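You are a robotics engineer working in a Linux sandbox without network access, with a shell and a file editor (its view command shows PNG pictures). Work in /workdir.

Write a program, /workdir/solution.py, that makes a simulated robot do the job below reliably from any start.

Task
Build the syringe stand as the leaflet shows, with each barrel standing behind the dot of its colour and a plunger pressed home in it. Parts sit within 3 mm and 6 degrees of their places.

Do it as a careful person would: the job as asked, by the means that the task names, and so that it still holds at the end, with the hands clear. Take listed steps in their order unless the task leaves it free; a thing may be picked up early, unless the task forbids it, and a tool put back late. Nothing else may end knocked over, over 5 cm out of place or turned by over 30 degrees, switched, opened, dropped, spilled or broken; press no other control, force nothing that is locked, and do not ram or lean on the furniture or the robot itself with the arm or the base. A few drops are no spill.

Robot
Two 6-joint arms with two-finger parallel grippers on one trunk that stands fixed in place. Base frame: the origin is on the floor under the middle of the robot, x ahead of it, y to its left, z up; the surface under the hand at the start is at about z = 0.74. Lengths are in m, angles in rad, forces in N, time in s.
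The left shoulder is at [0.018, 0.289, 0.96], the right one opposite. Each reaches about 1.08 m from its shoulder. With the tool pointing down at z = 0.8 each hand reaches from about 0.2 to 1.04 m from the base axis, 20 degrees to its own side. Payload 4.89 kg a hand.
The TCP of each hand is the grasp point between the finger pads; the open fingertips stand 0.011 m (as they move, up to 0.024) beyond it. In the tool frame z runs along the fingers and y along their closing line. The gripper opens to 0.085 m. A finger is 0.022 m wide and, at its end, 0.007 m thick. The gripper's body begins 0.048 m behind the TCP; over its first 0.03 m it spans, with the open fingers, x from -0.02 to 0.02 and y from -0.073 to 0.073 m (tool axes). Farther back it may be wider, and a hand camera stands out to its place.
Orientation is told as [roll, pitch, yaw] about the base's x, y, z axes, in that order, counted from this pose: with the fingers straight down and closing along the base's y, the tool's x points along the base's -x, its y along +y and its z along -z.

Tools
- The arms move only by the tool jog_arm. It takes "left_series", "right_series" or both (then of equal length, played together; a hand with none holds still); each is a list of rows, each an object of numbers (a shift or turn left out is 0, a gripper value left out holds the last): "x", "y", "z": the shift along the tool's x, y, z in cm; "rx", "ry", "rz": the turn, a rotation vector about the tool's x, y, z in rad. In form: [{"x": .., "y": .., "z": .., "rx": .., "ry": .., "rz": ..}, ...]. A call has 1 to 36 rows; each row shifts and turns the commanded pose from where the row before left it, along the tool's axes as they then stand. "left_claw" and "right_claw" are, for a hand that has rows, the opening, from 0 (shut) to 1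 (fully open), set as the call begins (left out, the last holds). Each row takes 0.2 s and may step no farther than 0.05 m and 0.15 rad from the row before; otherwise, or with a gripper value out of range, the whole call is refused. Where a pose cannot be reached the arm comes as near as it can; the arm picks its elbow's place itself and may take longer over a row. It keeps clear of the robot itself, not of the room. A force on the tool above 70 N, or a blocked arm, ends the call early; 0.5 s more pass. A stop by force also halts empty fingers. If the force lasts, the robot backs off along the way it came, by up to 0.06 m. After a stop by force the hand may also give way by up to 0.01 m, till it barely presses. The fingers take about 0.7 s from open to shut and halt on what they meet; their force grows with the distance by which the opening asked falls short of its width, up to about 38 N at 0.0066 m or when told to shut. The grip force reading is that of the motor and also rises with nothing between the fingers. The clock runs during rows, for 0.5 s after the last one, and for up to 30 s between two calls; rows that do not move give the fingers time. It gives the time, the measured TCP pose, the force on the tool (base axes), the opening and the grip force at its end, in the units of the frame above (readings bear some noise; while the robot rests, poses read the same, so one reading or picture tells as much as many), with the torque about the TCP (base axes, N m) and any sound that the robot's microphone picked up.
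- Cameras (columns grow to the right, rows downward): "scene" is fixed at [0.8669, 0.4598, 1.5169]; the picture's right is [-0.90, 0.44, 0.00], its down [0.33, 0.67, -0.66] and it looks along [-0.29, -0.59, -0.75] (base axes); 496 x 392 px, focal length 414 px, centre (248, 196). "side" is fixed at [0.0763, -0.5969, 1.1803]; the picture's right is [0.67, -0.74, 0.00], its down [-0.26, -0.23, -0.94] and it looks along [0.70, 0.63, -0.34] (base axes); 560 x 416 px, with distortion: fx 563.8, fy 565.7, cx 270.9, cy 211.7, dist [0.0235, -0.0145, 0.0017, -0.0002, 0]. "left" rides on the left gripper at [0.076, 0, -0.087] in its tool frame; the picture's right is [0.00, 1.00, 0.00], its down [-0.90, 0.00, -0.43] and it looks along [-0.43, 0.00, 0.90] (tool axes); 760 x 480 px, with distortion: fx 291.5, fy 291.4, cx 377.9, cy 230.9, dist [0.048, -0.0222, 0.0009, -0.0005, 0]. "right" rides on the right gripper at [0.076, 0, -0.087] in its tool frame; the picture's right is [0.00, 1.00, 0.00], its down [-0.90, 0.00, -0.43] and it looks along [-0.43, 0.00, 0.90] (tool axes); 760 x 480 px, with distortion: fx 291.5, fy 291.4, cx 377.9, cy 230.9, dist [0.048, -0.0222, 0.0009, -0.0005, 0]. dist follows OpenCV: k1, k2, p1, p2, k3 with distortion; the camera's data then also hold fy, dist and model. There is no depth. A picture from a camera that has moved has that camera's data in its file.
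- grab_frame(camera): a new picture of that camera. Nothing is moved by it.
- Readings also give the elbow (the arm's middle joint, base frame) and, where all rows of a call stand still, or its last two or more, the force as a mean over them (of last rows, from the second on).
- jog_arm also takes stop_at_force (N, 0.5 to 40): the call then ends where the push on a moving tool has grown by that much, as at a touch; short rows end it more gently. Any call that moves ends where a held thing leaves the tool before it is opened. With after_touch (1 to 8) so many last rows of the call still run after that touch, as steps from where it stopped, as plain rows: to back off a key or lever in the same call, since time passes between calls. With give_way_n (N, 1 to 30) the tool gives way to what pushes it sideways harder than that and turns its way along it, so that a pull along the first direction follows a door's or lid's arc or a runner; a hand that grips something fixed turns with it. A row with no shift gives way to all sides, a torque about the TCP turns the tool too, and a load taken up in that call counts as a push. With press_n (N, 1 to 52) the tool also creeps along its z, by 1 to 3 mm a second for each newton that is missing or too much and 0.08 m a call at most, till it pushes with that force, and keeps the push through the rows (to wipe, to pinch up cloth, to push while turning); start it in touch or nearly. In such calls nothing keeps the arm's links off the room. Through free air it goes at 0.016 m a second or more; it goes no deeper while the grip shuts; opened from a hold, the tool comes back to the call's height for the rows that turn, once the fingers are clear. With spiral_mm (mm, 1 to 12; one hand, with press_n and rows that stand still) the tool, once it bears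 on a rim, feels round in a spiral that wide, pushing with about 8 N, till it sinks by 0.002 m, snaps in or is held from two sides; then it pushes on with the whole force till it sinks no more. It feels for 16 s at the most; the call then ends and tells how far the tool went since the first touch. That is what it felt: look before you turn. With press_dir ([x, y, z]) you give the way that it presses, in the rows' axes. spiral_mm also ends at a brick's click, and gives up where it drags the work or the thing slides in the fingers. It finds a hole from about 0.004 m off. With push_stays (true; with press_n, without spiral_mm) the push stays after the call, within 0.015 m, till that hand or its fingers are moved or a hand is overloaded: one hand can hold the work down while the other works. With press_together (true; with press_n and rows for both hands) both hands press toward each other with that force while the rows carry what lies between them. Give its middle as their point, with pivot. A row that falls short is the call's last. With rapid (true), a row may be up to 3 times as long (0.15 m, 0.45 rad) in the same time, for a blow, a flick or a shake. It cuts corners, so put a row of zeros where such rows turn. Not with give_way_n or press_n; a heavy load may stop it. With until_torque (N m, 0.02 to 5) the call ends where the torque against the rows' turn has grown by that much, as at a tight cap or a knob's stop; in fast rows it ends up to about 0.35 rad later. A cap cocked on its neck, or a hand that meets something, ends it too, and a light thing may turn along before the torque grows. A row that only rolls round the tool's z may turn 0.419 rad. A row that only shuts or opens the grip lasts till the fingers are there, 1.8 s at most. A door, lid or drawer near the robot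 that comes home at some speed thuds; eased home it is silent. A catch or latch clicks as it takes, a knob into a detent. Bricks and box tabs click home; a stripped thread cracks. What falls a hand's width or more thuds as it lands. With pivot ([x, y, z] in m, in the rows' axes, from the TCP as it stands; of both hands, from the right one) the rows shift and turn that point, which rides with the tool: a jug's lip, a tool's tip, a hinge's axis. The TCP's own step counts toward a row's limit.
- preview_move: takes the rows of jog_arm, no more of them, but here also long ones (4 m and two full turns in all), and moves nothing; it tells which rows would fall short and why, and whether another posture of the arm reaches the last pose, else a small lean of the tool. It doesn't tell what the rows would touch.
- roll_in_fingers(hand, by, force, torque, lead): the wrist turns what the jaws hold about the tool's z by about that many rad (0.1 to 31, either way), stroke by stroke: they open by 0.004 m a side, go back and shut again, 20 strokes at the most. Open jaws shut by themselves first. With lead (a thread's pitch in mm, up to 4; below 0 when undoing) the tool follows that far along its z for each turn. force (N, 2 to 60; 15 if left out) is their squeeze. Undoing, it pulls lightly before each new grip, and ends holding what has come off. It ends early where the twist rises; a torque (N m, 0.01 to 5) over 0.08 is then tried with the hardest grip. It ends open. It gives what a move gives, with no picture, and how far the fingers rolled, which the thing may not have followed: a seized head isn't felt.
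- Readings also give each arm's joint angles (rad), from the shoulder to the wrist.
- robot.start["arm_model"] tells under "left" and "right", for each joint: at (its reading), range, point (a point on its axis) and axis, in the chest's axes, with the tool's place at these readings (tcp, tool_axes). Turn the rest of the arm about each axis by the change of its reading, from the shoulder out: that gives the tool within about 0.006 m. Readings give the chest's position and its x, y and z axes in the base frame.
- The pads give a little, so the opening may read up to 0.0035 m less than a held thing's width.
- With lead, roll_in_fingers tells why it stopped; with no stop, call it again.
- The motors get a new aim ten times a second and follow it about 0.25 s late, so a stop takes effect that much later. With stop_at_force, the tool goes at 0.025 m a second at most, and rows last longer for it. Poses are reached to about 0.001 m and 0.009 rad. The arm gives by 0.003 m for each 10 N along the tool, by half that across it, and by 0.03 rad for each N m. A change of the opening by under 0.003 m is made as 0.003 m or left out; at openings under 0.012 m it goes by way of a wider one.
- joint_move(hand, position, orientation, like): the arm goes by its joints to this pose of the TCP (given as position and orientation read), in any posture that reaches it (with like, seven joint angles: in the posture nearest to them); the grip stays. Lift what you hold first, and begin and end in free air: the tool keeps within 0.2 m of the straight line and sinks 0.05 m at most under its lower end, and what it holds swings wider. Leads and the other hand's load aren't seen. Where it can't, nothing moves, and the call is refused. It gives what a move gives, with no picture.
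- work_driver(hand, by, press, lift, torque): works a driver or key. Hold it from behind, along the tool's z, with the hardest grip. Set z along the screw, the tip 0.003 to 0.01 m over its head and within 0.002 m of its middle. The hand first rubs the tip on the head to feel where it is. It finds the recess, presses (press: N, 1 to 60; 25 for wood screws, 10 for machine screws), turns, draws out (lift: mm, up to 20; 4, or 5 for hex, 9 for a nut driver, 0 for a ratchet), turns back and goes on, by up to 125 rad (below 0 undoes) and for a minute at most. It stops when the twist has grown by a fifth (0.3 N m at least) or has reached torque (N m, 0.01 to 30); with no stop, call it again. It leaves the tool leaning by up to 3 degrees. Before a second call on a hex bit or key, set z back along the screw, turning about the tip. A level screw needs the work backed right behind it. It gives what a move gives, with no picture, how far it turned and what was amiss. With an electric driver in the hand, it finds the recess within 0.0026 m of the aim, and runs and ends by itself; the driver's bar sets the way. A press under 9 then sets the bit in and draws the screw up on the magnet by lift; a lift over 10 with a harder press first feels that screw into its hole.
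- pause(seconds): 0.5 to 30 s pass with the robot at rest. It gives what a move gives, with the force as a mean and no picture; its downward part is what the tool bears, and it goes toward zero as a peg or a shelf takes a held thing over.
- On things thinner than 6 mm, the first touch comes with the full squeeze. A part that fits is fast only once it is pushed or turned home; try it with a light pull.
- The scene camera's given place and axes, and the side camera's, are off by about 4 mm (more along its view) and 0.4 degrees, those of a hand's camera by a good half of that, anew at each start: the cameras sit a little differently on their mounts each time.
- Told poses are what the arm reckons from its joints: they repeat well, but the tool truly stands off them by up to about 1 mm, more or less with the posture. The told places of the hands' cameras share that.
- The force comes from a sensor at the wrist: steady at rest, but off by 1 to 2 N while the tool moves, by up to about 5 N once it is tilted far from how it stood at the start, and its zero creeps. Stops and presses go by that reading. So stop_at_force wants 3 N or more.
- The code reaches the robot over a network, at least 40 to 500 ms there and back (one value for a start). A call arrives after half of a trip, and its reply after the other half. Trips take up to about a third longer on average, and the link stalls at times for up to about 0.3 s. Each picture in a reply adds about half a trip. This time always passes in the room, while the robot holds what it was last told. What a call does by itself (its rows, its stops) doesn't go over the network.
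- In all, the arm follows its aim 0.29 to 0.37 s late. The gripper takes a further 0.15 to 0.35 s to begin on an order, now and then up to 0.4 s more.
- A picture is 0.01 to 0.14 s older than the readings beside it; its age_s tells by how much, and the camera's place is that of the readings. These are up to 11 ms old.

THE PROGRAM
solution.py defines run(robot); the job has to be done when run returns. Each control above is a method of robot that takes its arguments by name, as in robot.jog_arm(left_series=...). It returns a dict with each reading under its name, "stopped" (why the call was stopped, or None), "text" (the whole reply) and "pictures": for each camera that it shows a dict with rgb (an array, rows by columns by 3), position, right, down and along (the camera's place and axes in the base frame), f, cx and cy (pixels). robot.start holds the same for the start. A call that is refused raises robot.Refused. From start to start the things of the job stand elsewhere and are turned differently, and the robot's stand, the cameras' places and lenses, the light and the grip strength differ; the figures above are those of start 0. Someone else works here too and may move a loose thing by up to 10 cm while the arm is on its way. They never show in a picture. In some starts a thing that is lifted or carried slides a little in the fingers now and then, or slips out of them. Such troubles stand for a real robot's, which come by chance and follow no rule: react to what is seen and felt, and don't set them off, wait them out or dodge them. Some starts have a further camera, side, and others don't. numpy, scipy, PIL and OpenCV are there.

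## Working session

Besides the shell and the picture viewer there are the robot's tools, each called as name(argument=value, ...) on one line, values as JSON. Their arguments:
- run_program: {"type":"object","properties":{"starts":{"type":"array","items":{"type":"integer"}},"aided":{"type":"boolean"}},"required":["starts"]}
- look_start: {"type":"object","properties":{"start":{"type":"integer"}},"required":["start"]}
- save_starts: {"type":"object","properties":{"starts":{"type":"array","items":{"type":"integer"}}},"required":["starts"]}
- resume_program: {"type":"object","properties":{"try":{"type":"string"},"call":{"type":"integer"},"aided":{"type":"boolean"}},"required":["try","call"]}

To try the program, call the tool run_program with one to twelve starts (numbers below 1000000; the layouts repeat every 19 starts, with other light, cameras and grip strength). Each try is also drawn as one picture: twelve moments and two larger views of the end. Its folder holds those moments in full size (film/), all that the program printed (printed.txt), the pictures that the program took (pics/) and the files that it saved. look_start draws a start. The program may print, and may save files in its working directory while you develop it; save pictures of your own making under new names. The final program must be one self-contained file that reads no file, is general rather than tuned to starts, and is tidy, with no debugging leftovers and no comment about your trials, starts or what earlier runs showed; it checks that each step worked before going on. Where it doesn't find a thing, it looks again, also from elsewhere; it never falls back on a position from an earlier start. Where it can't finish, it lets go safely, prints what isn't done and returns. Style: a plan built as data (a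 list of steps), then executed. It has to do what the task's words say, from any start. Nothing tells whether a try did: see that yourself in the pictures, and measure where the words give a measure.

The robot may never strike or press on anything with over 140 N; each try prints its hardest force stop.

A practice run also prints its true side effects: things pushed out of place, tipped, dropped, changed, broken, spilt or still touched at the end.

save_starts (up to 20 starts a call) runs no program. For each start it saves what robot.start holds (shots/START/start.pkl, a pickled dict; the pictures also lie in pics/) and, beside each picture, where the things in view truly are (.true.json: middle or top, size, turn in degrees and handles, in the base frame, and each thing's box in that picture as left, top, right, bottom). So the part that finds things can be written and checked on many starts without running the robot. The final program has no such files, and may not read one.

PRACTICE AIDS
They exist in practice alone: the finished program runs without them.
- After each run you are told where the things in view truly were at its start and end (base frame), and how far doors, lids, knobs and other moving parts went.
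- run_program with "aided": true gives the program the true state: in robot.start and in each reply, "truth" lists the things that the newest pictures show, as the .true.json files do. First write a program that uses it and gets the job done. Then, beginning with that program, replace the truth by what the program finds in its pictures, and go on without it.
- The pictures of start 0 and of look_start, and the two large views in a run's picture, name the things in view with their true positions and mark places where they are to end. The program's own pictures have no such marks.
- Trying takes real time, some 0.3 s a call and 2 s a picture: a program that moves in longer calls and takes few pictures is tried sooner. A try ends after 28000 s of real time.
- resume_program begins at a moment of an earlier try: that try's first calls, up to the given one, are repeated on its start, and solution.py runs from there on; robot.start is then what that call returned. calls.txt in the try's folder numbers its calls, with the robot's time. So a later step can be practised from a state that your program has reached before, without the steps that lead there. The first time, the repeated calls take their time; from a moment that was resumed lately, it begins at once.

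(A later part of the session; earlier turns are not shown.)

```bash
cd /workdir; cat dev/src/45_fit.py dev/src/50_search.py; cat dev/show.py
```

```text
# -------------------------------------------------------------------------------- fitting edges

RODS = ("post", "barrel", "plunger")
CLEAR_EDGE = 0.08                   # change of colour per pixel, as a share of the brightness
MODEL_ERROR = 0.0004
MOUNT_SPREAD = np.array([0.003] * 3 + [0.3 * DEG] * 3)


def circle(centre, radius, across):
    turns = np.linspace(0, 2 * np.pi, max(12, int((radius + across) / 0.0006)), endpoint=False)
    cos, sin = np.cos(turns), np.sin(turns)
    return np.c_[radius * cos, across * sin, 0 * cos] + centre, np.c_[-radius * sin, across * cos, 0 * cos]


def line(start, end, step):
    count = max(1, int(np.linalg.norm(end - start) / step))
    return start + np.outer((np.arange(count) + 0.5) / count, end - start), np.tile(end - start, (count, 1))


@lru_cache(None)
def creases(kind):
    """Points on the fixed edges of a thing, and their directions. Edges that lie in the table's shade are left out."""
    edges = [circle((x, y, z), radius, radius) for x, y, z, radius in RINGS.get(kind, ())]
    for solid in SOLIDS[kind]:
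        a, b, c = solid.half
        if solid.round:
            edges += [circle(carry(solid.pose, (0, 0, z)), a * k, b * k) for z, k in ((-c, 1), (c, solid.flare))]
            continue
        corners = carry(solid.pose, grid((-a, a), (-b, b), (-c, c)))
        for one, other in itertools.combinations(range(8), 2):
            start, end = corners[one], corners[other]
            shaded = kind in ("base", "block", "rest") and max(start[2], end[2]) < 0.001
            if one ^ other in (1, 2, 4) and np.linalg.norm(end - start) > 0.007 and not shaded:
                edges.append(line(start, end, 0.012 if kind == "leaflet" else 0.004))
    return tuple(np.vstack(column) for column in zip(*edges))


def outline(thing, eye):
    """The edges that the thing shows to the eye, were nothing in the way. Of round parts only the silhouette counts."""
    local_eye, edges = carry(inverse(thing.pose), eye), [creases(thing.kind)]
    for solid in SOLIDS[thing.kind]:
        radius, _, half = solid.half
        if solid.round and half > 0.002:
            to_tangent = np.arccos(min(1, radius / np.hypot(*local_eye[:2])))
            for turn in np.arctan2(local_eye[1], local_eye[0]) + np.array([-to_tangent, to_tangent]):
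                out = radius * np.array([np.cos(turn), np.sin(turn), 0])
                edges.append(line(*carry(solid.pose, [out - half * UP, out * solid.flare + half * UP]), 0.003))
    points, directions = (np.vstack(column) for column in zip(*edges))
    if thing.kind in RODS:
        across = np.cross(points - local_eye, directions)
        across *= 0.0008 / np.linalg.norm(across, axis=1, keepdims=True)
        free = [np.isinf(first_hit(local_eye, points + k * across - local_eye, SOLIDS[thing.kind])) for k in (-1, 1)]
        points, directions = points[free[0] | free[1]], directions[free[0] | free[1]]
    return carry(thing.pose, points), directions @ thing.pose[:3, :3].T


def edge_samples(view, group, scene, offsets):
    """For the visible edge points of a group of things: the points, how their pixels move across the edge when they
    move in space, and the change of colour at these offsets (pixels) across the edge."""
    points, directions = (np.vstack(column) for column in zip(*(outline(thing, view.eye) for thing in group)))
    seen = view.sees(points, solids_of(scene))
    points, directions = points[seen], directions[seen]
    pixels = view.project(points)
    motion = np.stack([view.project(points + 1e-5 * axis) - pixels for axis in np.eye(3)], axis=2) / 1e-5
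    tangent = np.einsum("npk,nk->np", motion, directions)
    tangent /= np.linalg.norm(tangent, axis=1, keepdims=True) + 1e-12
    across = tangent[:, ::-1] * (-1, 1)
    spots = pixels[:, None] + np.r_[offsets[0] - [1, 0.5], offsets, offsets[-1] + [0.5, 1]][:, None] * across[:, None]
    colours = sum(look_up(view.rgb, spots + k * tangent[:, None]) for k in (-1, 0, 1)) / 3
    change = np.linalg.norm(colours[:, 4:] - colours[:, :-4], axis=2) / 2
    brightness = colours.mean(axis=2)
    return points, np.einsum("np,npk->nk", across, motion), change, change / (brightness[:, 2:-2] + 25)


def leverage(points, slopes, pivot):
    """How far the edge pixels move for each of the six motions about the pivot."""
    return np.hstack([slopes @ pivot[:3, :3], np.cross(points - pivot[:3, 3], slopes) @ pivot[:3, :3]])


def nearest_edges(change, contrast, offsets):
    """The offset and the contrast of the edge that each point most likely belongs to."""
    peak = (change[:, 1:-1] >= change[:, :-2]) & (change[:, 1:-1] > change[:, 2:])
    merit = peak * np.minimum(contrast[:, 1:-1], 2 * CLEAR_EDGE) * np.exp(-(offsets[1:-1] / offsets[-1]) ** 2)
    rows, best = np.arange(len(change)), merit.argmax(axis=1) + 1
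    before, at, after = (change[rows, best + k] for k in (-1, 0, 1))
    fine = np.clip((after - before) / (2 * (2 * at - before - after) + 1e-9), -0.5, 0.5)
    return offsets[best] + 0.5 * fine, contrast[rows, best] * peak.any(axis=1)


def fit(views, group, scene, pivot, spread, calibrate=False, strict=False):
    """Moves the first thing of the group, with all that rides on it, until the group's edges lie on those of the
    pictures. The spread tells how far it may be off in each motion about the pivot. With calibrate the camera's seat
    on the hand is fitted too. Gives the share of the edges that were found; with strict, that of the lengthwise or
    the crosswise ones, whichever is less."""
    thing, hand, first_pose = group[0], views[0].hand, group[0].pose
    spread = np.r_[spread, MOUNT_SPREAD] if calibrate else np.array(spread)
    moved, chance = np.zeros(len(spread)), np.random.default_rng(0)
    for reach, scatter in ((20, 1.0), (8, 0.3), (3.5, 0), (2.5, 0), (2, 0), (2, 0)):
        offsets = np.arange(-reach, reach + 0.1, 0.5)
        samples = [edge_samples(view, group, scene, offsets) for view in views]
        here = pivot @ nudge(moved[:6])
        lever = np.vstack([np.hstack([leverage(points, slopes, here), -leverage(points, slopes, view.pose)])
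                           for view, (points, slopes, _, _) in zip(views, samples)])[:, :len(spread)] * spread
        slopes, change, contrast = (np.vstack([sample[k] for sample in samples]) for k in (1, 2, 3))
        if len(lever) < 12:
            return 0.0
        prior = moved / np.maximum(spread, 1e-12)
        if scatter:
            guesses = chance.normal(size=(3000, len(spread))) * scatter * chance.uniform(0, 1.3, (3000, 1))
            merit = np.float32(np.minimum(contrast / CLEAR_EDGE, 1.5))
            merit = cv2.GaussianBlur(merit, (0, 0), 3 * scatter + 1, sigmaY=0.01)
            columns = np.clip(np.rint(2 * (guesses @ lever.T + reach)), 0, len(offsets) - 1).astype(int)
            scores = merit[np.arange(len(lever)), columns].mean(axis=1) - 0.003 * ((guesses + prior) ** 2).sum(axis=1)
            step = guesses[scores.argmax()]
        else:
            found, clearness = nearest_edges(change, contrast, offsets)
            step, tolerance = np.zeros(len(spread)), np.hypot(0.9, MODEL_ERROR * np.linalg.norm(slopes, axis=1))
            for _ in range(5):
                outlying = 1 + ((found - lever @ step) / (0.25 * reach * tolerance)) ** 2
                weighted = lever.T * (np.minimum(clearness / CLEAR_EDGE, 1) / outlying / tolerance) ** 2
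                step = np.linalg.solve(weighted @ lever + np.eye(len(spread)), weighted @ found - prior)
        moved += step * spread
        thing.put(pivot @ nudge(moved[:6]) @ inverse(pivot) @ first_pose, thing.holder)
        if calibrate:
            hand.mount_error = nudge(moved[6:])
    matched = (np.abs(found - lever @ step) < tolerance) & (clearness > CLEAR_EDGE / 2)
    if thing.kind in RODS or not strict:
        return matched.mean()
    weights = (slopes @ thing.pose[:3, :2] / tolerance[:, None]) ** 2
    return (matched @ weights / (weights.sum(axis=0) + 5 * weights.max())).min()


# -------------------------------------------------------------------------------- searching by colour

FOUND = {"base": 0.36, "block": 0.36, "rest": 0.36, "leaflet": 0.25}      # the least merit of one that is truly there
CELL = 0.003
GROUND = np.dstack(np.meshgrid(np.arange(0.3, 1.2, CELL), np.arange(-0.78, 0.78, CELL)))
# What a standing thing shows from above: the length, width and height of that face.
FACES = {"base": (0.26, 0.085, SLAB), "block": (0.095, 0.145, SLAB), "leaflet": (0.42, 0.03, 0.0),
         "rest": (0.254, 0.034, REST_HEIGHT + 0.010)}
# The coloured length of a loose part: points along it, its half width, and its middle's height in the part's frame.
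SPINES = {"post": (np.linspace(-0.026, 0.026, 7), 0.009, 0.0305),
          "barrel": (np.linspace(-0.039, 0.039, 9), 0.0085, 0.072),
          "plunger": (np.linspace(-0.046, 0.046, 9), 0.0065, 0.050),
          "rail": (np.array([-0.122, -0.092, -0.046, 0, 0.046, 0.092, 0.122]), 0.017, 0.005)}
LYING_HEIGHT = {"post": 0.0088, "barrel": 0.009, "plunger": 0.008, "rail": 0.005}     # of that middle
BEYOND = {"post": 0.012, "barrel": 0.018, "plunger": 0.012, "rail": 0.013}          # from the last point to bare ground
LOOKS_LIKE = {"post": ("post", "rail", "base"), "rail": ("post", "base"), "barrel": (), "plunger": ("plunger", "block")}


def table_tone(view):
    """Most of what lies before the robot is bare table."""
    points = grid(spaced(0.55, 0.9, 0.01), spaced(-0.4, 0.4, 0.01), [TABLE])
    return np.median(look_up(view.tones, view.project(points[view.sees(points, [])])), axis=0)


def colour_picture(view, colour, without, lids=()):
    """Where the picture shows the colour, leaving out the robot and some things; and what is left of the picture."""
    pixels = np.dstack(np.meshgrid(*map(np.arange, view.size)))
    covered = np.float32(view.depths(solids_of(without) + view.robot_solids, 0.002) < view.depths(lids))
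    left = np.float32(view.inside(pixels) & (look_up(covered, pixels / 4) == 0))
    return left * view.likeness(colour, pixels), left


def loose_picture(view, part, known):
    """Where a loose part may show. Known things of a like colour are left out, but for the tops that it may lie on."""
    alike = [thing for thing in known if thing.kind in LOOKS_LIKE[part.kind] + ("leaflet",)]
    lids = [Solid(raised(thing.pose, SLAB + 0.003), SOLIDS[thing.kind][0].half * (0.95, 0.95, 0.01))
            for thing in alike if thing.kind in ("base", "block")]
    picture = colour_picture(view, part.tone, alike, lids)[0] * (view.streaks() if part.kind == "plunger" else 1)
    return cv2.GaussianBlur(picture, (0, 0), 2)


def ground_map(views, colour, height, known):
    """A map from above of where the pictures show the colour at this height, leaving out the known things."""
    points = np.dstack([GROUND, np.full(GROUND.shape[:2], TABLE + height)])
    total, count = sum(np.array([look_up(image, view.project(points)) for image in colour_picture(view, colour, known)])
                       for view in views)
    return total / np.maximum(count, 1)


def within(distance, point):
    """The cells of the map that lie so near to the point."""
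    return np.uint8(np.linalg.norm(GROUND - point[:2], axis=2) < distance)


def table_top(views):
    """The cells of the map that lie on the table: all between the large patches that show its colour."""
    bare = np.uint8(cv2.blur(ground_map(views, "table", 0, []), (3, 3)) > 0.6)
    bare = cv2.morphologyEx(bare, cv2.MORPH_OPEN, np.ones((9, 9)))
    outlines = cv2.findContours(bare, cv2.RETR_EXTERNAL, cv2.CHAIN_APPROX_SIMPLE)[0]
    large = [corners for corners in outlines if cv2.contourArea(corners) * CELL ** 2 > 0.02]
    return cv2.fillConvexPoly(0 * bare, cv2.convexHull(np.vstack(large)), 1)


def face_template(kind, yaw):
    """Counts the colour inside a rectangle for it, and the colour in a rim round it against it."""
    length, width, _ = FACES[kind]
    reach = np.ceil(np.hypot(length + 0.024, width + 0.024) / 2 / CELL)
    x, y = np.meshgrid(*[np.arange(-reach, reach + 1) * CELL] * 2)
    lengthwise, across = x * np.cos(yaw) + y * np.sin(yaw), x * np.sin(yaw) - y * np.cos(yaw)
    beyond = np.maximum(abs(lengthwise) - length / 2, abs(across) - width / 2)
    inner = np.clip(0.5 - beyond / CELL, 0, 1)
    rim = np.clip(0.5 - (beyond - 0.012) / CELL, 0, 1) - inner
    if kind == "leaflet":           # it rises from this strip and hides what is behind
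        rim = 3 * rim * (across < 0)
    return np.float32(inner / inner.sum() - rim / max(rim.sum(), inner.sum()))


def likely_poses(views, thing, known, area):
    """The few poses at which a thing that stands on the table may be, each also turned by a half turn."""
    length, width, height = FACES[thing.kind]
    ground = cv2.morphologyEx(ground_map(views, thing.tone, height, known), cv2.MORPH_CLOSE, np.ones((7, 7)))
    yaws = np.arange(0, np.pi, 0.012 / max(length, width))
    scores = np.array([cv2.filter2D(ground, -1, face_template(thing.kind, yaw), borderType=cv2.BORDER_CONSTANT)
                       for yaw in yaws])
    to_origin = frame((0, -width / 2 * (thing.kind == "leaflet"), 0))
    best, poses = scores.max(axis=0) * area, []
    while len(poses) < 6 and best.max() > 0.15:
        row, column = np.unravel_index(best.argmax(), best.shape)
        for yaw in yaws[scores[:, row, column].argmax()] + np.array([0, np.pi]):
            poses.append(level(*GROUND[row, column], TABLE, yaw) @ to_origin)
        best *= 1 - within(length / 3, GROUND[row, column])
    return poses


def likely_lines(views, part, known, area):
    """The lines at which a loose part's colour stands out most over the area, as (contrast, middle, direction): one
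    that lies flat on the table, and one that rests on a known thing. Random lines are drawn, and the best bred on."""
    spine, radius, _ = SPINES[part.kind]
    pictures = [loose_picture(view, part, known) for view in views]
    depths = [view.depths(solids_of(known) + view.robot_solids) for view in views]
    props = KDTree(np.vstack([carry(thing.pose, skin(thing.kind)) for thing in known if thing.kind != "leaflet"]))
    chance, count, places = np.random.default_rng(0), 40000, GROUND[area > 0]

    def colour(points):
        return np.array([look_up(picture, view.project(at)) for view, picture, at in zip(views, pictures, points)])

    def pooled(values, points):
        """The mean over the pictures that could show each point; where those are few, it counts for less."""
        seen = np.array([view.inside(pixels := view.project(points))
                         * (look_up(depth, pixels / 4) > (points - view.eye) @ view.pose[:3, 2] - radius)
                         for view, depth in zip(views, depths)])
        return (values * seen).mean(axis=0) / (0.4 + 0.6 * seen.mean(axis=0))

    def possible(points, free):
        """Which rows of points have their middle over the area, lie above the table and, if free, have a prop."""
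        propped = props.query(points[:, ::2], distance_upper_bound=0.06)[0].min(axis=1) < radius + 0.015 if free else 1
        over_area = look_up(area, (points.mean(axis=1)[:, :2] - GROUND[0, 0]) / CELL)
        return (points[..., 2].min(axis=1) > TABLE + 0.003) * over_area * propped

    def merit(middles, directions, free):
        points = middles[:, None] + spine[:, None] * directions[:, None]
        flanks = np.array([np.cross(directions, middles - view.eye) for view in views])[:, :, None]
        flanks *= (radius + 0.008) / np.linalg.norm(flanks, axis=3, keepdims=True)
        contrast = colour([points] * len(views)) - (colour(points + flanks) + colour(points - flanks)) / 2
        ends = middles[:, None] + np.outer((-1, 1), spine[-1] + BEYOND[part.kind]) * directions[:, None]
        contrast = pooled(contrast, points).mean(axis=1) - 0.25 * colour([ends] * len(views)).mean(axis=(0, 2))
        return contrast * possible(points, free) - 0.3 * (middles[:, 2] - TABLE)

    for free in (0, 1):
        heights = TABLE + LYING_HEIGHT[part.kind] + free * chance.exponential(0.02, count)
        middles = np.c_[places[chance.integers(len(places), size=count)], heights]
        near = props.query(middles, distance_upper_bound=0.15)[0] < spine[-1] + radius + 0.015 if free else 1
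        middles = middles[(near * pooled(colour([middles] * len(views)), middles)).argsort()[-300:]]
        directions = 0 * middles
        for shift, turn in ((0.008, 1.0), (0.006, 0.2), (0.004, 0.1), (0.002, 0.05), (0.001, 0.02)):
            middles, directions = (np.repeat(old, 6000 // len(old), axis=0) for old in (middles, directions))
            steps = chance.normal(size=(2, *middles.shape)) * (1, 1, free)
            steps[1, :, 2] *= chance.random(len(middles)) ** 2
            middles, directions = middles + shift * steps[0], directions + turn * steps[1]
            directions /= np.linalg.norm(directions, axis=1, keepdims=True)
            merits = merit(middles, directions, free)
            best = merits.argsort()[-60:]
            middles, directions = middles[best], directions[best]
        yield merits.max(), middles[-1], directions[-1]


def line_frame(middle, direction):
    """A frame whose x axis runs along a line and whose y axis is level."""
    across = np.cross(UP, direction) / np.linalg.norm(direction[:2])
    return frame(middle, np.column_stack([direction, across, np.cross(direction, across)]))


def fit_loose(views, part, scene, middle, direction):
    """The best merit and place of a loose part that lies about along a line. It has to lie level on the table or to
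    touch another thing."""
    flat, best = direction[2] == 0, (0.0, part.place)
    lying = frame(axes=np.eye(3) if part.kind == "rail" else np.roll(np.eye(3), 1, axis=0))
    senses = (1, -1) if part.kind in ("barrel", "plunger") else (1,)
    rolls = (0, 25, -25, 55, -55, 90) if part.kind == "rail" and not flat else (0,)
    for slide, roll, sense in itertools.product((0, -0.012, 0.012), rolls, senses):
        pivot = line_frame(middle, sense * direction) @ nudge([slide, 0, 0, roll * DEG, 0, 0])
        part.put(pivot @ lying @ frame(-SPINES[part.kind][2] * UP), None)
        for shift, turn in ((0.004, 4 * DEG), (0.0015, 2 * DEG)):
            spin = {"barrel": 4, "rail": 1}.get(part.kind, 0) * turn
            spread = (shift, shift, 0.0007 if flat else shift, spin, 0.7 * DEG if flat else turn, turn)
            quality = fit(views, [part], scene, pivot, spread, strict=True)
        low, inclined = lowest(part.pose, SOLIDS[part.kind]) - TABLE, abs((part.pose @ inverse(lying))[2, 0]) > 4 * DEG
        rests = low > -0.006 and (low < 0.003 and not inclined
                                  or any(touch(part, other) for other in scene if other is not part))
        merit = quality * shows(views, part, scene) ** 0.4 * (1 if flat else 0.92 if rests else 0.6)
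        best = max(best, (merit, part.place), key=rank)
        if best[0] > 0.78:
            break
    return best


def colour_share(views, colour, points, scene):
    """How well the colour shows at those of the points that are in sight."""
    solids = solids_of(scene)
    shares = np.concatenate([view.likeness(colour, view.project(points))[view.sees(points, solids)] for view in views])
    return shares.sum() / (len(shares) + 1)


@lru_cache(None)
def patches(kind):
    """Points on a thing at which its own colour shows."""
    if kind in RODS:
        low, high = {"post": (0.004, 0.057), "barrel": (0.032, 0.103), "plunger": (0.012, 0.074)}[kind]
        top = {"barrel": grid((-0.0135, -0.0115, 0.0115, 0.0135), [0], [0.1153]),
               "plunger": grid((-0.003, 0, 0.003), (-0.002, 0.002), [0.1008])}.get(kind, [])
        return np.array([*grid([0], [0], spaced(low, high, 0.004)), *top])
    if kind == "leaflet":
        return carry(SOLIDS[kind][0].pose, grid(spaced(-0.2, 0.2, 0.02), [-0.002], (-0.138, 0.138)))
    if kind == "rest":
        return patches("rail") + REST_HEIGHT * UP
    a, b, c = SOLIDS[kind][0].half
    if kind == "block":
        return grid((-0.041, -0.009, 0.009, 0.041), (-0.066, -0.04, -0.02, 0.027, 0.066), [SLAB])
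    return grid(spaced(0.005 - a, a - 0.005, 0.015), (0.0045 - b, b - 0.0045), [2 * c])


def hiding(thing, scene):
    """The things that may hide this one's patches."""
    return [other for other in scene if other.tone != thing.tone or apart(other.pose, thing.pose) > 0.015]


def shows(views, thing, scene, colour=""):
    """How well the thing's colour shows where the thing is thought to be."""
    return colour_share(views, colour or thing.tone, carry(thing.pose, patches(thing.kind)), hiding(thing, scene))


def in_sight(view, thing, scene):
    return view.sees(carry(thing.pose, patches(thing.kind)), solids_of(hiding(thing, scene))).mean() > 0.3


def covers_bore(views, plunger, scene):
    """Whether the mouth of the plunger's barrel shows grey in all pictures from above, and not the barrel's own hue."""
    points = carry(plunger.holder.pose, grid((-0.002, 0, 0.002), (-0.002, 0, 0.002), [LENGTH["barrel"] + 0.0005]))
    solids = solids_of(scene, but=plunger)
    grey, hue = (np.array(TONES[colour][0][:2]) for colour in ("plunger", plunger.holder.colour))
    for view in (view for view in views if view.eye[2] - points[0, 2] > 0.4 * np.linalg.norm(view.eye - points[0])):
        tones = (look_up(view.tones, view.project(points)) - view.hand.table_tone)[view.sees(points, solids), :2]
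        if len(tones) > 4 and np.median((tones - grey) @ (hue - grey)) > 0.55 * np.sum((hue - grey) ** 2):
            return False
    return True


def dot_colours(views, base, scene):
    """For each barrel hole and each colour, how well that colour shows in the hole's dot."""
    dots = [carry(base.pose, grid((x - 0.002, x + 0.002), (DOT_ROW - 0.002, DOT_ROW + 0.002), [SLAB]))
            for x in BARREL_HOLES]
    return np.array([[colour_share(views, colour, dot, scene) for colour in COLOURS] for dot in dots])


def best_match(table):
    """The colour for each row of the table, each colour used once, and the worst agreement."""
    order = max(itertools.permutations(range(4)), key=lambda order: table[range(4), order].sum())
    return [COLOURS[k] for k in order], table[range(4), order].min()


def on_table(millimetres, degrees):
    """The spread of a thing that stands on a level top."""
    return np.array([millimetres / 1000, millimetres / 1000, 0.001, 0, 0, degrees * DEG])


def agreement(views, group, scene):
    """How well a thing's edges show in the better half of the pictures. Each is fitted by itself, since cameras whose
    seats are not yet known disagree a little."""
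    thing, place, shares = group[0], group[0].place, []
    for view in views:
        shares.append(fit([view], group, scene, thing.pose, on_table(2, 0.5), strict=True))
        thing.place = place
    return np.mean(sorted(shares)[len(shares) // 2:])


def search(views, group, known, area, facing=(0, 0)):
    """Puts the first thing of the group, which stands on the table, where the pictures show it best, if they do.
    Its y axis does not point against the facing."""
    thing, scene, found = group[0], group + known, [(FOUND[group[0].kind], group[0].place)]
    for pose in likely_poses(views, thing, known, area):
        if pose[:2, 1] @ facing >= 0:
            thing.place = pose
            fit(views, group, scene, thing.pose, on_table(12, 5))
            fit(views, group, scene, thing.pose, on_table(4, 2))
            merit = agreement(views, group, scene) * shows(views, thing, scene)
            if thing.kind == "base":
                merit *= 0.5 + 0.5 * dot_colours(views, thing, scene).max(axis=1).mean()
            found.append((merit, thing.place))
    merit, thing.place = max(found, key=rank)
    return merit > FOUND[thing.kind]


# show.py run:calls:kind[:z] ...   draws the model of the thing nearest the picture's middle (or all of that kind)
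import sys; sys.path.insert(0,'/workdir/dev')
from data import *
ims=[]
for a in sys.argv[1:]:
    run,calls,kind,*z=a.split(':'); V,th=at(run,[int(c) for c in calls.split(',')])
    if len(V)==2 and V[0].hand.side!=V[1].hand.side and 'first' not in V[1].shot['tag']: V[1].correction=V[1].shot['anchor']
    g=[t for t in th if kind in t.name]
    for v in V:
        im=draw(v,g,th,int(z[0]) if z else 1,bool(z))
        if not z and kind in('base','block'):
            for t in g:
                P=carry(t.pose,patches(t.kind)); P=P[v.sees(P,[s for o in th if o is not t for s in o.solids])]; px=v.project(P)
                for (x,y),l in zip(px,v.likeness(t.tone,px)): cv2.circle(im,(int(x),int(y)),2,(255,255,255) if l>.5 else (0,0,255),-1)
                if len(px): print(v.shot['call'],t.name,np.round(np.median(look_up(v.tones,px),axis=0)-v.hand.table_tone,2))
        ims.append(im)
sheet(ims,W=1520)
```

```bash
cd /workdir; cat dev/src/20_shapes.py dev/src/40_camera.py; cat dev/build.sh
```

```text
# -------------------------------------------------------------------------------- the kit

TABLE = 0.74
CLEAR_HEIGHT = TABLE + 0.16         # above all parts, wherever they stand
SLAB = 0.036                        # height of the base and of the drying blocks
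HOLE_ROW, DOT_ROW, DOT_RADIUS = 0.010, -0.0237, 0.0077
POST_HOLES = (-0.112, 0.112)
BARREL_HOLES = (-0.069, -0.023, 0.023, 0.069)
COLOURS = ("red", "yellow", "green", "blue")
REST_HEIGHT = 0.012
LEAFLET_LEAN = 25 * DEG

# Height of each part's foot over the table once it is built in.
SEATED = {"post": 0.026, "rail": 0.078, "barrel": 0.007, "plunger": 0.040}
# The places in a drying block: kind, x, y, height of the foot, turn.
BLOCK_SLOTS = (("post", 0.0, -0.052, 0.026, 0.0),
               ("barrel", 0.025, 0.002, 0.007, 90 * DEG), ("barrel", -0.025, 0.052, 0.007, 0.0),
               ("plunger", -0.025, 0.002, 0.004, 0.0), ("plunger", 0.025, 0.052, 0.004, 0.0))


@dataclass(frozen=True, eq=False)
class Solid:
    """A box, or a drum round its z axis that may be oval and may widen toward its top."""
    pose: np.ndarray
    half: np.ndarray
    round: bool = False
    flare: float = 1.0


def box(x, y, z):
    low, high = np.array([x, y, z], float).T
    return Solid(frame((low + high) / 2), (high - low) / 2)


def drum(low, high, radius, across=None, flare=1.0):
    return Solid(frame((0, 0, (low + high) / 2)), np.array([radius, across or radius, (high - low) / 2]), True, flare)


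def leaflet_face(width=0.42, length=0.292):
    foot = nudge([0, 0, 0, -LEAFLET_LEAN, 0, 0])
    return Solid(foot @ frame((0, 0.001, length / 2)), np.array([width / 2, 0.001, length / 2]))


SOLIDS = {
    "base": [box((-0.13, 0.13), (-0.0425, 0.0425), (0, SLAB))],
    "block": [box((-0.0475, 0.0475), (-0.0725, 0.0725), (0, SLAB))],
    "rail": [box((-0.127, 0.127), (-0.017, 0.017), (0, 0.010))],
    "rest": [box((x - 0.006, x + 0.006), (-0.03, 0.03), (0, REST_HEIGHT)) for x in (-0.092, 0.092)]
            + [box((-0.086, 0.086), (-0.006, 0.006), (0, 0.004))],
    "leaflet": [leaflet_face()],
    "post": [drum(0, 0.010, 0.0048), drum(0.010, 0.052, 0.0088), drum(0.052, 0.0611, 0.0048)],
    "barrel": [drum(0, 0.020, 0.0007, flare=4), drum(0.020, 0.030, 0.0047), drum(0.030, 0.1131, 0.0084),
               drum(0.1131, 0.1151, 0.017, 0.0104)],
    "plunger": [drum(0, 0.008, 0.0068), box((-0.0065, 0.0065), (-0.0007, 0.0007), (0.008, 0.098)),
                box((-0.0007, 0.0007), (-0.0065, 0.0065), (0.008, 0.098)), drum(0.0982, 0.1007, 0.0095)],
}
LENGTH = {"post": 0.0615, "rail": 0.010, "barrel": 0.115, "plunger": 0.1005}
GRIP_WIDTH = {"post": 0.018, "rail": 0.034, "barrel": 0.0174, "plunger": 0.0127}
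FLANGE_WIDTH = 0.0208
# Circles on top faces (holes, dots, the bore): x, y, z, radius.
RINGS = {
    "base": [(x, DOT_ROW, SLAB, DOT_RADIUS) for x in BARREL_HOLES],
    "block": [(x, y, SLAB, 0.0078 if kind == "plunger" else 0.0056) for kind, x, y, _, _ in BLOCK_SLOTS],
    "rail": [(x, 0, 0.010, 0.0097) for x in BARREL_HOLES] + [(x, 0, 0.010, 0.006) for x in POST_HOLES],
    "barrel": [(0, 0, 0.115, 0.0078)],
}


def placed_solids(kind, pose):
    return [Solid(pose @ s.pose, s.half, s.round, s.flare) for s in SOLIDS[kind]]


@dataclass(eq=False)
class Thing:
    """Its place is counted from its holder (a block, the base, a barrel, a hand), or else from the robot."""
    kind: str
    place: np.ndarray
    holder: object = None
    colour: str = ""
    stands: list = field(default_factory=list)      # the holders and places that it may have dropped into

    @property
    def pose(self):
        return self.holder.pose @ self.place if self.holder else self.place

    @property
    def middle(self):
        return carry(self.pose, LENGTH.get(self.kind, SLAB) / 2 * UP)

    @property
    def name(self):
        return f"{self.colour} {self.kind}".strip()

    @property
    def tone(self):
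        """What colour it is found by; the rest is found by the rail on it."""
        return self.colour or ("rail" if self.kind == "rest" else self.kind)

    @property
    def solids(self):
        return placed_solids(self.kind, self.pose)

    @property
    def stand(self):
        """The base or the block that it stands in, if any."""
        if not isinstance(self.holder, Thing):
            return None
        return self.holder if self.holder.kind in ("base", "block") else self.holder.stand

    @property
    def in_barrel(self):
        return isinstance(self.holder, Thing) and self.holder.kind == "barrel"

    def put(self, pose, holder):
        place = inverse(holder.pose) @ pose if holder else pose
        self.holder, self.place = holder, frame(place[:3, 3], Rotation.from_matrix(place[:3, :3]).as_matrix())

    def rides_on(self, other):
        return self is other or self.holder is other or (isinstance(self.holder, Thing) and self.holder.rides_on(other))


def solids_of(things, but=None):
    return [solid for thing in things if thing is not but for solid in thing.solids]


@lru_cache(None)
def skin(kind):
    """Points on the surface of a thing, for telling how near the hand comes."""
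    points = []
    for solid in SOLIDS[kind]:
        a, b, c = solid.half
        if solid.round:
            turns = np.linspace(0, 2 * np.pi, 20 if c < 0.002 else 10, endpoint=False)
            local = [(a * np.cos(t), b * np.sin(t), z) for t in turns for z in spaced(-c, c, 0.008)] + [(0, 0, c)]
        else:
            step = {"leaflet": 0.015, "rail": 0.005}.get(kind, 0.008)
            local = grid(spaced(-a, a, step), spaced(-b, b, step), spaced(-c, c, step) if c > SLAB else [c])
        points.append(carry(solid.pose, local))
    return np.vstack(points)


# -------------------------------------------------------------------------------- the hand's shape

FULL_OPENING = 0.0853
FINGERTIP = 0.024                   # beyond the TCP, with the jaws nearly shut


def link(start, end, half_width, half_thickness):
    """A bar between two points (y, z) of the tool's middle plane."""
    (y0, z0), (y1, z1) = start, end
    pose = nudge([0, (y0 + y1) / 2, (z0 + z1) / 2, np.arctan2(y0 - y1, z1 - z0), 0, 0])
    return Solid(pose, np.array([half_width, half_thickness, np.hypot(y1 - y0, z1 - z0) / 2 + half_thickness * 0.8]))


@lru_cache(64)
def hand_solids(opening):
    """The half of the gripper on the side of +y, in the tool frame; the other half mirrors it."""
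    pad = opening / 2
    swing = pad - 0.0057
    joint = (0.0132 + swing, -0.0775 + np.sqrt(0.0575 ** 2 - swing ** 2))
    z = joint[1] + 0.0335
    crank = 0.67 - 0.8 * opening / FULL_OPENING
    return [box((-0.011, 0.011), (pad, pad + 0.008), (z - 0.0265, z + 0.011)),
            box((-0.0075, 0.0075), (pad + 0.006, pad + 0.0135), (z - 0.03, z + 0.005)),
            box((-0.0135, 0.0135), (pad + 0.002, pad + 0.030), (z - 0.046, z - 0.030)),
            link((0.0132, -0.0775), joint, 0.0185, 0.006),
            link((0.0306 + 0.0318 * np.cos(crank), -0.0835 + 0.0318 * np.sin(crank)), (pad + 0.0255, z - 0.039),
                 0.0145, 0.0065),
            box((-0.015, 0.015), (0, 0.024), (-0.075, -0.048)),
            box((-0.015, 0.015), (0, 0.056), (-0.098, -0.062)),
            box((-0.038, 0.038), (0, 0.038), (-0.30, -0.095)),
            box((-0.056, -0.03), (0, 0.014), (-0.12, -0.08)),
            Solid(nudge([0.082, 0, -0.0995, 0, -25.5 * DEG, 0]), np.array([0.0135, 0.0135, 0.0125])),
            box((0.035, 0.07), (0, 0.006), (-0.13, -0.105))]


def gripper_solids(pose, opening):
    """The fingers and the palm, which the hand's own camera sees."""
    return [Solid(pose @ level(0, 0, 0, turn) @ half.pose, half.half)
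            for half in hand_solids(round(opening, 3))[:7] for turn in (0, np.pi)]


def rod_solid(start, end, radius):
    axes = Rotation.align_vectors([end - start], [UP])[0].as_matrix()
    return Solid(frame((start + end) / 2, axes), np.array([radius, radius, np.linalg.norm(end - start) / 2]), True)


def box_gap(points, solids):
    """The least distance from the points to the boxes round the solids; below zero inside."""
    if not len(points):
        return np.inf
    poses, halves = np.array([s.pose for s in solids]), np.array([s.half for s in solids])
    beyond = np.abs((points[None] - poses[:, None, :3, 3]) @ poses[:, :3, :3]) - halves[:, None]
    return (np.linalg.norm(np.maximum(beyond, 0), axis=2) + np.minimum(beyond.max(axis=2), 0)).min()


def touch(one, other):
    return min(box_gap(carry(a.pose, skin(a.kind)), b.solids) for a, b in ((one, other), (other, one))) < 0.005


def lowest(pose, solids):
    rows, halves = pose[2] @ np.array([s.pose for s in solids]), np.array([s.half for s in solids])
    return (rows[:, 3] - (np.abs(rows[:, :3]) * halves).sum(axis=1)).min()


def hand_low(pose, opening, load=()):
    """The height of the lowest point of the hand and its load."""
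    half = hand_solids(round(opening, 3))
    return min(lowest(pose, half + list(load)), lowest(pose * (1, -1, 1, 1), half))


def rod_gap(points, start, end):
    share = np.clip((points - start) @ (end - start) / ((end - start) @ (end - start)), 0, 1)
    return np.linalg.norm(points - start - share[:, None] * (end - start), axis=1).min()


class Arm:
    """The build of one arm: how far it reaches and where its wrist and forearm then lie."""

    def __init__(self, model, chest):
        point, axis = np.array(model["point"]) + chest, np.array(model["axis"])
        across = axis[1]
        in_plane = point - np.outer(point @ across, across)
        self.shoulder = point[0]
        self.upper, self.fore = np.linalg.norm(in_plane[3] - in_plane[1]), np.linalg.norm(in_plane[4] - in_plane[3])
        self.aside = (point[5] - point[0]) @ across
        self.wrist = abs((point[6] - point[5]) @ axis[5])
        self.tool = abs((np.array(model["tcp"]) + chest - point[5]) @ axis[6])

    def posture(self, pose):
        """The reach to spare at this tool pose (below zero: out of reach), and the links as (start, end, radius)."""
        centre = pose[:3, 3] - self.tool * pose[:3, 2]
        out = centre - self.shoulder
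        distance = np.hypot(out[0], out[1])
        if distance < 0.24:
            return -1.0, []
        heading = np.arctan2(out[1], out[0]) - np.arcsin(self.aside / distance)
        across = np.array([-np.sin(heading), np.cos(heading), 0])
        forward = np.cross(pose[:3, 2], across)
        yaw = tool_angles(pose)[2]
        if np.linalg.norm(forward) < 0.45 or max(abs(yaw - heading), abs(yaw)) > 160 * DEG:
            return -1.0, []
        forward /= np.linalg.norm(forward)
        bend = centre - self.wrist * forward
        end = bend - self.aside * across
        span = np.linalg.norm(end - self.shoulder)
        spare = min(self.upper + self.fore - span, span - 0.25)
        if spare < 0:
            return spare, []
        toward = (end - self.shoulder) / span
        foot = (self.upper ** 2 - self.fore ** 2 + span ** 2) / (2 * span)
        elbow = self.shoulder + foot * toward + np.sqrt(max(self.upper ** 2 - foot ** 2, 0)) * np.cross(toward, across)
        return spare, [(centre + 0.02 * forward, bend - 0.02 * forward, 0.045),
                       (bend, end - 0.15 * self.aside * across, 0.045), (end, elbow, 0.045)]


# -------------------------------------------------------------------------------- pictures

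# Colours as tones (see View.tones) less those of the table, which cancels the light: the middle and the width of each.
TONES = {
    "table": ((0, 0, 0), (0.05, 0.06, 0.2)),
    "base": ((-0.14, -0.55, -0.25), (0.11, 0.17, 0.4)),
    "block": ((-0.41, -0.03, -0.4), (0.09, 0.06, 0.35)),
    "rail": ((0.1, -0.75, -1.25), (0.17, 0.3, 0.4)),
    "leaflet": ((-0.31, -0.11, 0.1), (0.07, 0.06, 0.35)),
    "post": ((0.2, -0.95, -1.3), (0.18, 0.38, 0.55)),
    "plunger": ((-0.3, -0.04, -0.15), (0.1, 0.07, 0.6)),
    "red": ((1.5, -0.1, -1.2), (0.5, 0.4, 0.7)),
    "yellow": ((-0.08, -1.8, -0.6), (0.15, 0.5, 0.45)),
    "green": ((-1.5, -0.45, -1.0), (0.55, 0.25, 0.6)),
    "blue": ((-0.35, 1.45, -1.2), (0.6, 0.5, 0.7)),
}
# How some of them show besides: in full light, in deep shade, or where a lamp glares on them.
OTHER_TONES = {
    "table": (((-0.02, -0.03, 0.4), (0.05, 0.07, 0.2)), ((0.12, 0.06, -0.35), (0.05, 0.06, 0.15)),
              ((0.27, 0.12, -0.6), (0.06, 0.06, 0.15))),
    "base": (((-0.12, -0.33, 0.0), (0.07, 0.07, 0.2)),),
    "block": (((-0.41, -0.07, -0.05), (0.06, 0.05, 0.15)),),
    "rail": (((0.02, -0.38, -0.75), (0.08, 0.08, 0.2)), ((-0.15, -0.2, -0.42), (0.07, 0.04, 0.16))),
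    "post": (((0.42, -1.0, -1.7), (0.12, 0.25, 0.3)),),
}


def camera_pose(picture):
    axes = np.column_stack([picture["right"], picture["down"], picture["along"]])
    return frame(picture["position"], Rotation.from_matrix(axes).as_matrix())


def first_hit(eye, rays, solids, swell=0.0):
    """For each ray from the eye, the multiple of it at which it first meets one of the solids."""
    nearest = np.full(len(rays), np.inf)
    for solid in solids:
        half = np.maximum(solid.half + swell, 1e-4)
        start = (eye - solid.pose[:3, 3]) @ solid.pose[:3, :3] / half
        way = rays @ solid.pose[:3, :3] / half + 1e-9
        enter, leave = (-np.sign(way) - start) / way, (np.sign(way) - start) / way
        if solid.round:
            a, b = (way[:, :2] ** 2).sum(axis=1), way[:, :2] @ start[:2]
            root = np.sqrt(np.maximum(b ** 2 - a * (start[:2] @ start[:2] - 1), 0))
            enter[:, :2], leave[:, :2] = ((-b - root) / a)[:, None], ((-b + root) / a)[:, None]
        enter, leave = enter.max(axis=1), leave.min(axis=1)
        nearest = np.where((enter < leave) & (enter > 0), np.minimum(nearest, enter), nearest)
    return nearest


class View:
    """A picture from a hand camera, freed of distortion, with the parts of the robot that may show in it."""

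    def __init__(self, picture, hand, robot_solids):
        self.hand, self.told, self.robot_solids = hand, camera_pose(picture), robot_solids
        self.correction = np.eye(4)
        self.focal = np.array([picture["f"], picture.get("fy", picture["f"])])
        self.centre = np.array([picture["cx"], picture["cy"]]) - 0.5
        self.size = np.array(picture["rgb"].shape[1::-1])
        lens = np.array([[self.focal[0], 0, self.centre[0]], [0, self.focal[1], self.centre[1]], [0, 0, 1]])
        maps = cv2.initUndistortRectifyMap(lens, np.array(picture.get("dist", np.zeros(5)), float), None, lens,
                                           tuple(map(int, self.size)), cv2.CV_32FC1)
        self.rgb = cv2.remap(np.float32(picture["rgb"]), *maps, cv2.INTER_CUBIC, borderMode=cv2.BORDER_REPLICATE)

    @property
    def pose(self):
        return self.correction @ shifted(self.told, self.hand.arm_error) @ self.hand.mount_error

    @property
    def eye(self):
        return self.pose[:3, 3]

    @cached_property
    def tones(self):
        """For each pixel the logarithms of red over green, of blue over green and of the brightness."""
        logs = np.log(cv2.GaussianBlur(self.rgb, (0, 0), 0.8).clip(0) + 6)
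        return np.dstack([logs[..., 0] - logs[..., 1], logs[..., 2] - logs[..., 1], logs.mean(axis=2)])

    def likeness(self, colour, pixels):
        """From 0 to 1: how well the pixels agree with a colour."""
        looks = np.float32([TONES[colour], *OTHER_TONES.get(colour, ())])
        tones, hue = look_up(self.tones, pixels) - self.hand.table_tone, looks[0, 0, :2]
        if colour in COLOURS:       # these may show much stronger
            tones[..., :2] /= np.maximum(tones[..., :2] @ hue / (hue @ hue), 1)[..., None]
        distance = np.min([(((tones - middle) / width) ** 2).sum(axis=-1) for middle, width in looks], axis=0)
        return 1 / (1 + (distance / 4) ** 3)

    def project(self, points):
        local = carry(inverse(self.pose), points)
        return local[..., :2] / np.maximum(local[..., 2:], 1e-3) * self.focal + self.centre

    def inside(self, pixels):
        return ((pixels >= 6) & (pixels <= self.size - 7)).all(axis=-1)

    def sees(self, points, solids):
        """Which of the points lie in the picture, hidden neither by the solids nor by the robot."""
        rays = points - self.eye
        return (self.inside(self.project(points)) & (first_hit(self.eye, rays, solids, -0.0003) > 0.998)
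                & (first_hit(self.eye, rays, self.robot_solids, 0.0005) > 1))

    def depths(self, solids, swell=0.0):
        """A picture, at a quarter of the size, of how far along the view the solids lie."""
        pixels = np.dstack(np.meshgrid(*(np.arange(0, n, 4) for n in self.size)))
        rays = np.dstack([(pixels - self.centre) / self.focal, np.ones(pixels.shape[:2])])
        rays = rays.reshape(-1, 3) @ self.pose[:3, :3].T
        return np.float32(np.minimum(first_hit(self.eye, rays, solids, swell), 2).reshape(pixels.shape[:2]))

    def streaks(self):
        """A picture that is 1 on narrow things which stand out from what is round them."""
        round_about = cv2.medianBlur(np.uint8(self.rgb.clip(0, 255)), 2 * int(5.5 / max(0.15, self.eye[2] - TABLE)) + 1)
        ratio = (cv2.GaussianBlur(self.rgb, (0, 0), 0.8).clip(0) + 6) / (np.float32(round_about) + 6)
        return np.minimum(np.linalg.norm(np.log(ratio), axis=2) / 0.25, 1) ** 2


def look_up(image, pixels):
    """The image's values at the pixels, for an array of pixels of any shape."""
    flat = np.float32(pixels).reshape(-1, 2)
    padded = np.resize(flat, (len(flat) // 1000 + 1, 1000, 2))
    values = cv2.remap(image, padded, None, cv2.INTER_LINEAR, borderMode=cv2.BORDER_REPLICATE)
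    return values.reshape(-1, *image.shape[2:])[:len(flat)].reshape(*pixels.shape[:-1], *image.shape[2:])


#!/bin/sh
# usage: build.sh [extra files]   (dev build with hooks);  build.sh final
cd /workdir
if [ "$1" = final ]; then cat dev/src/*.py > solution.py; else cat dev/src/*.py dev/hooks.py "$@" > solution.py; fi
python -m py_compile solution.py
```

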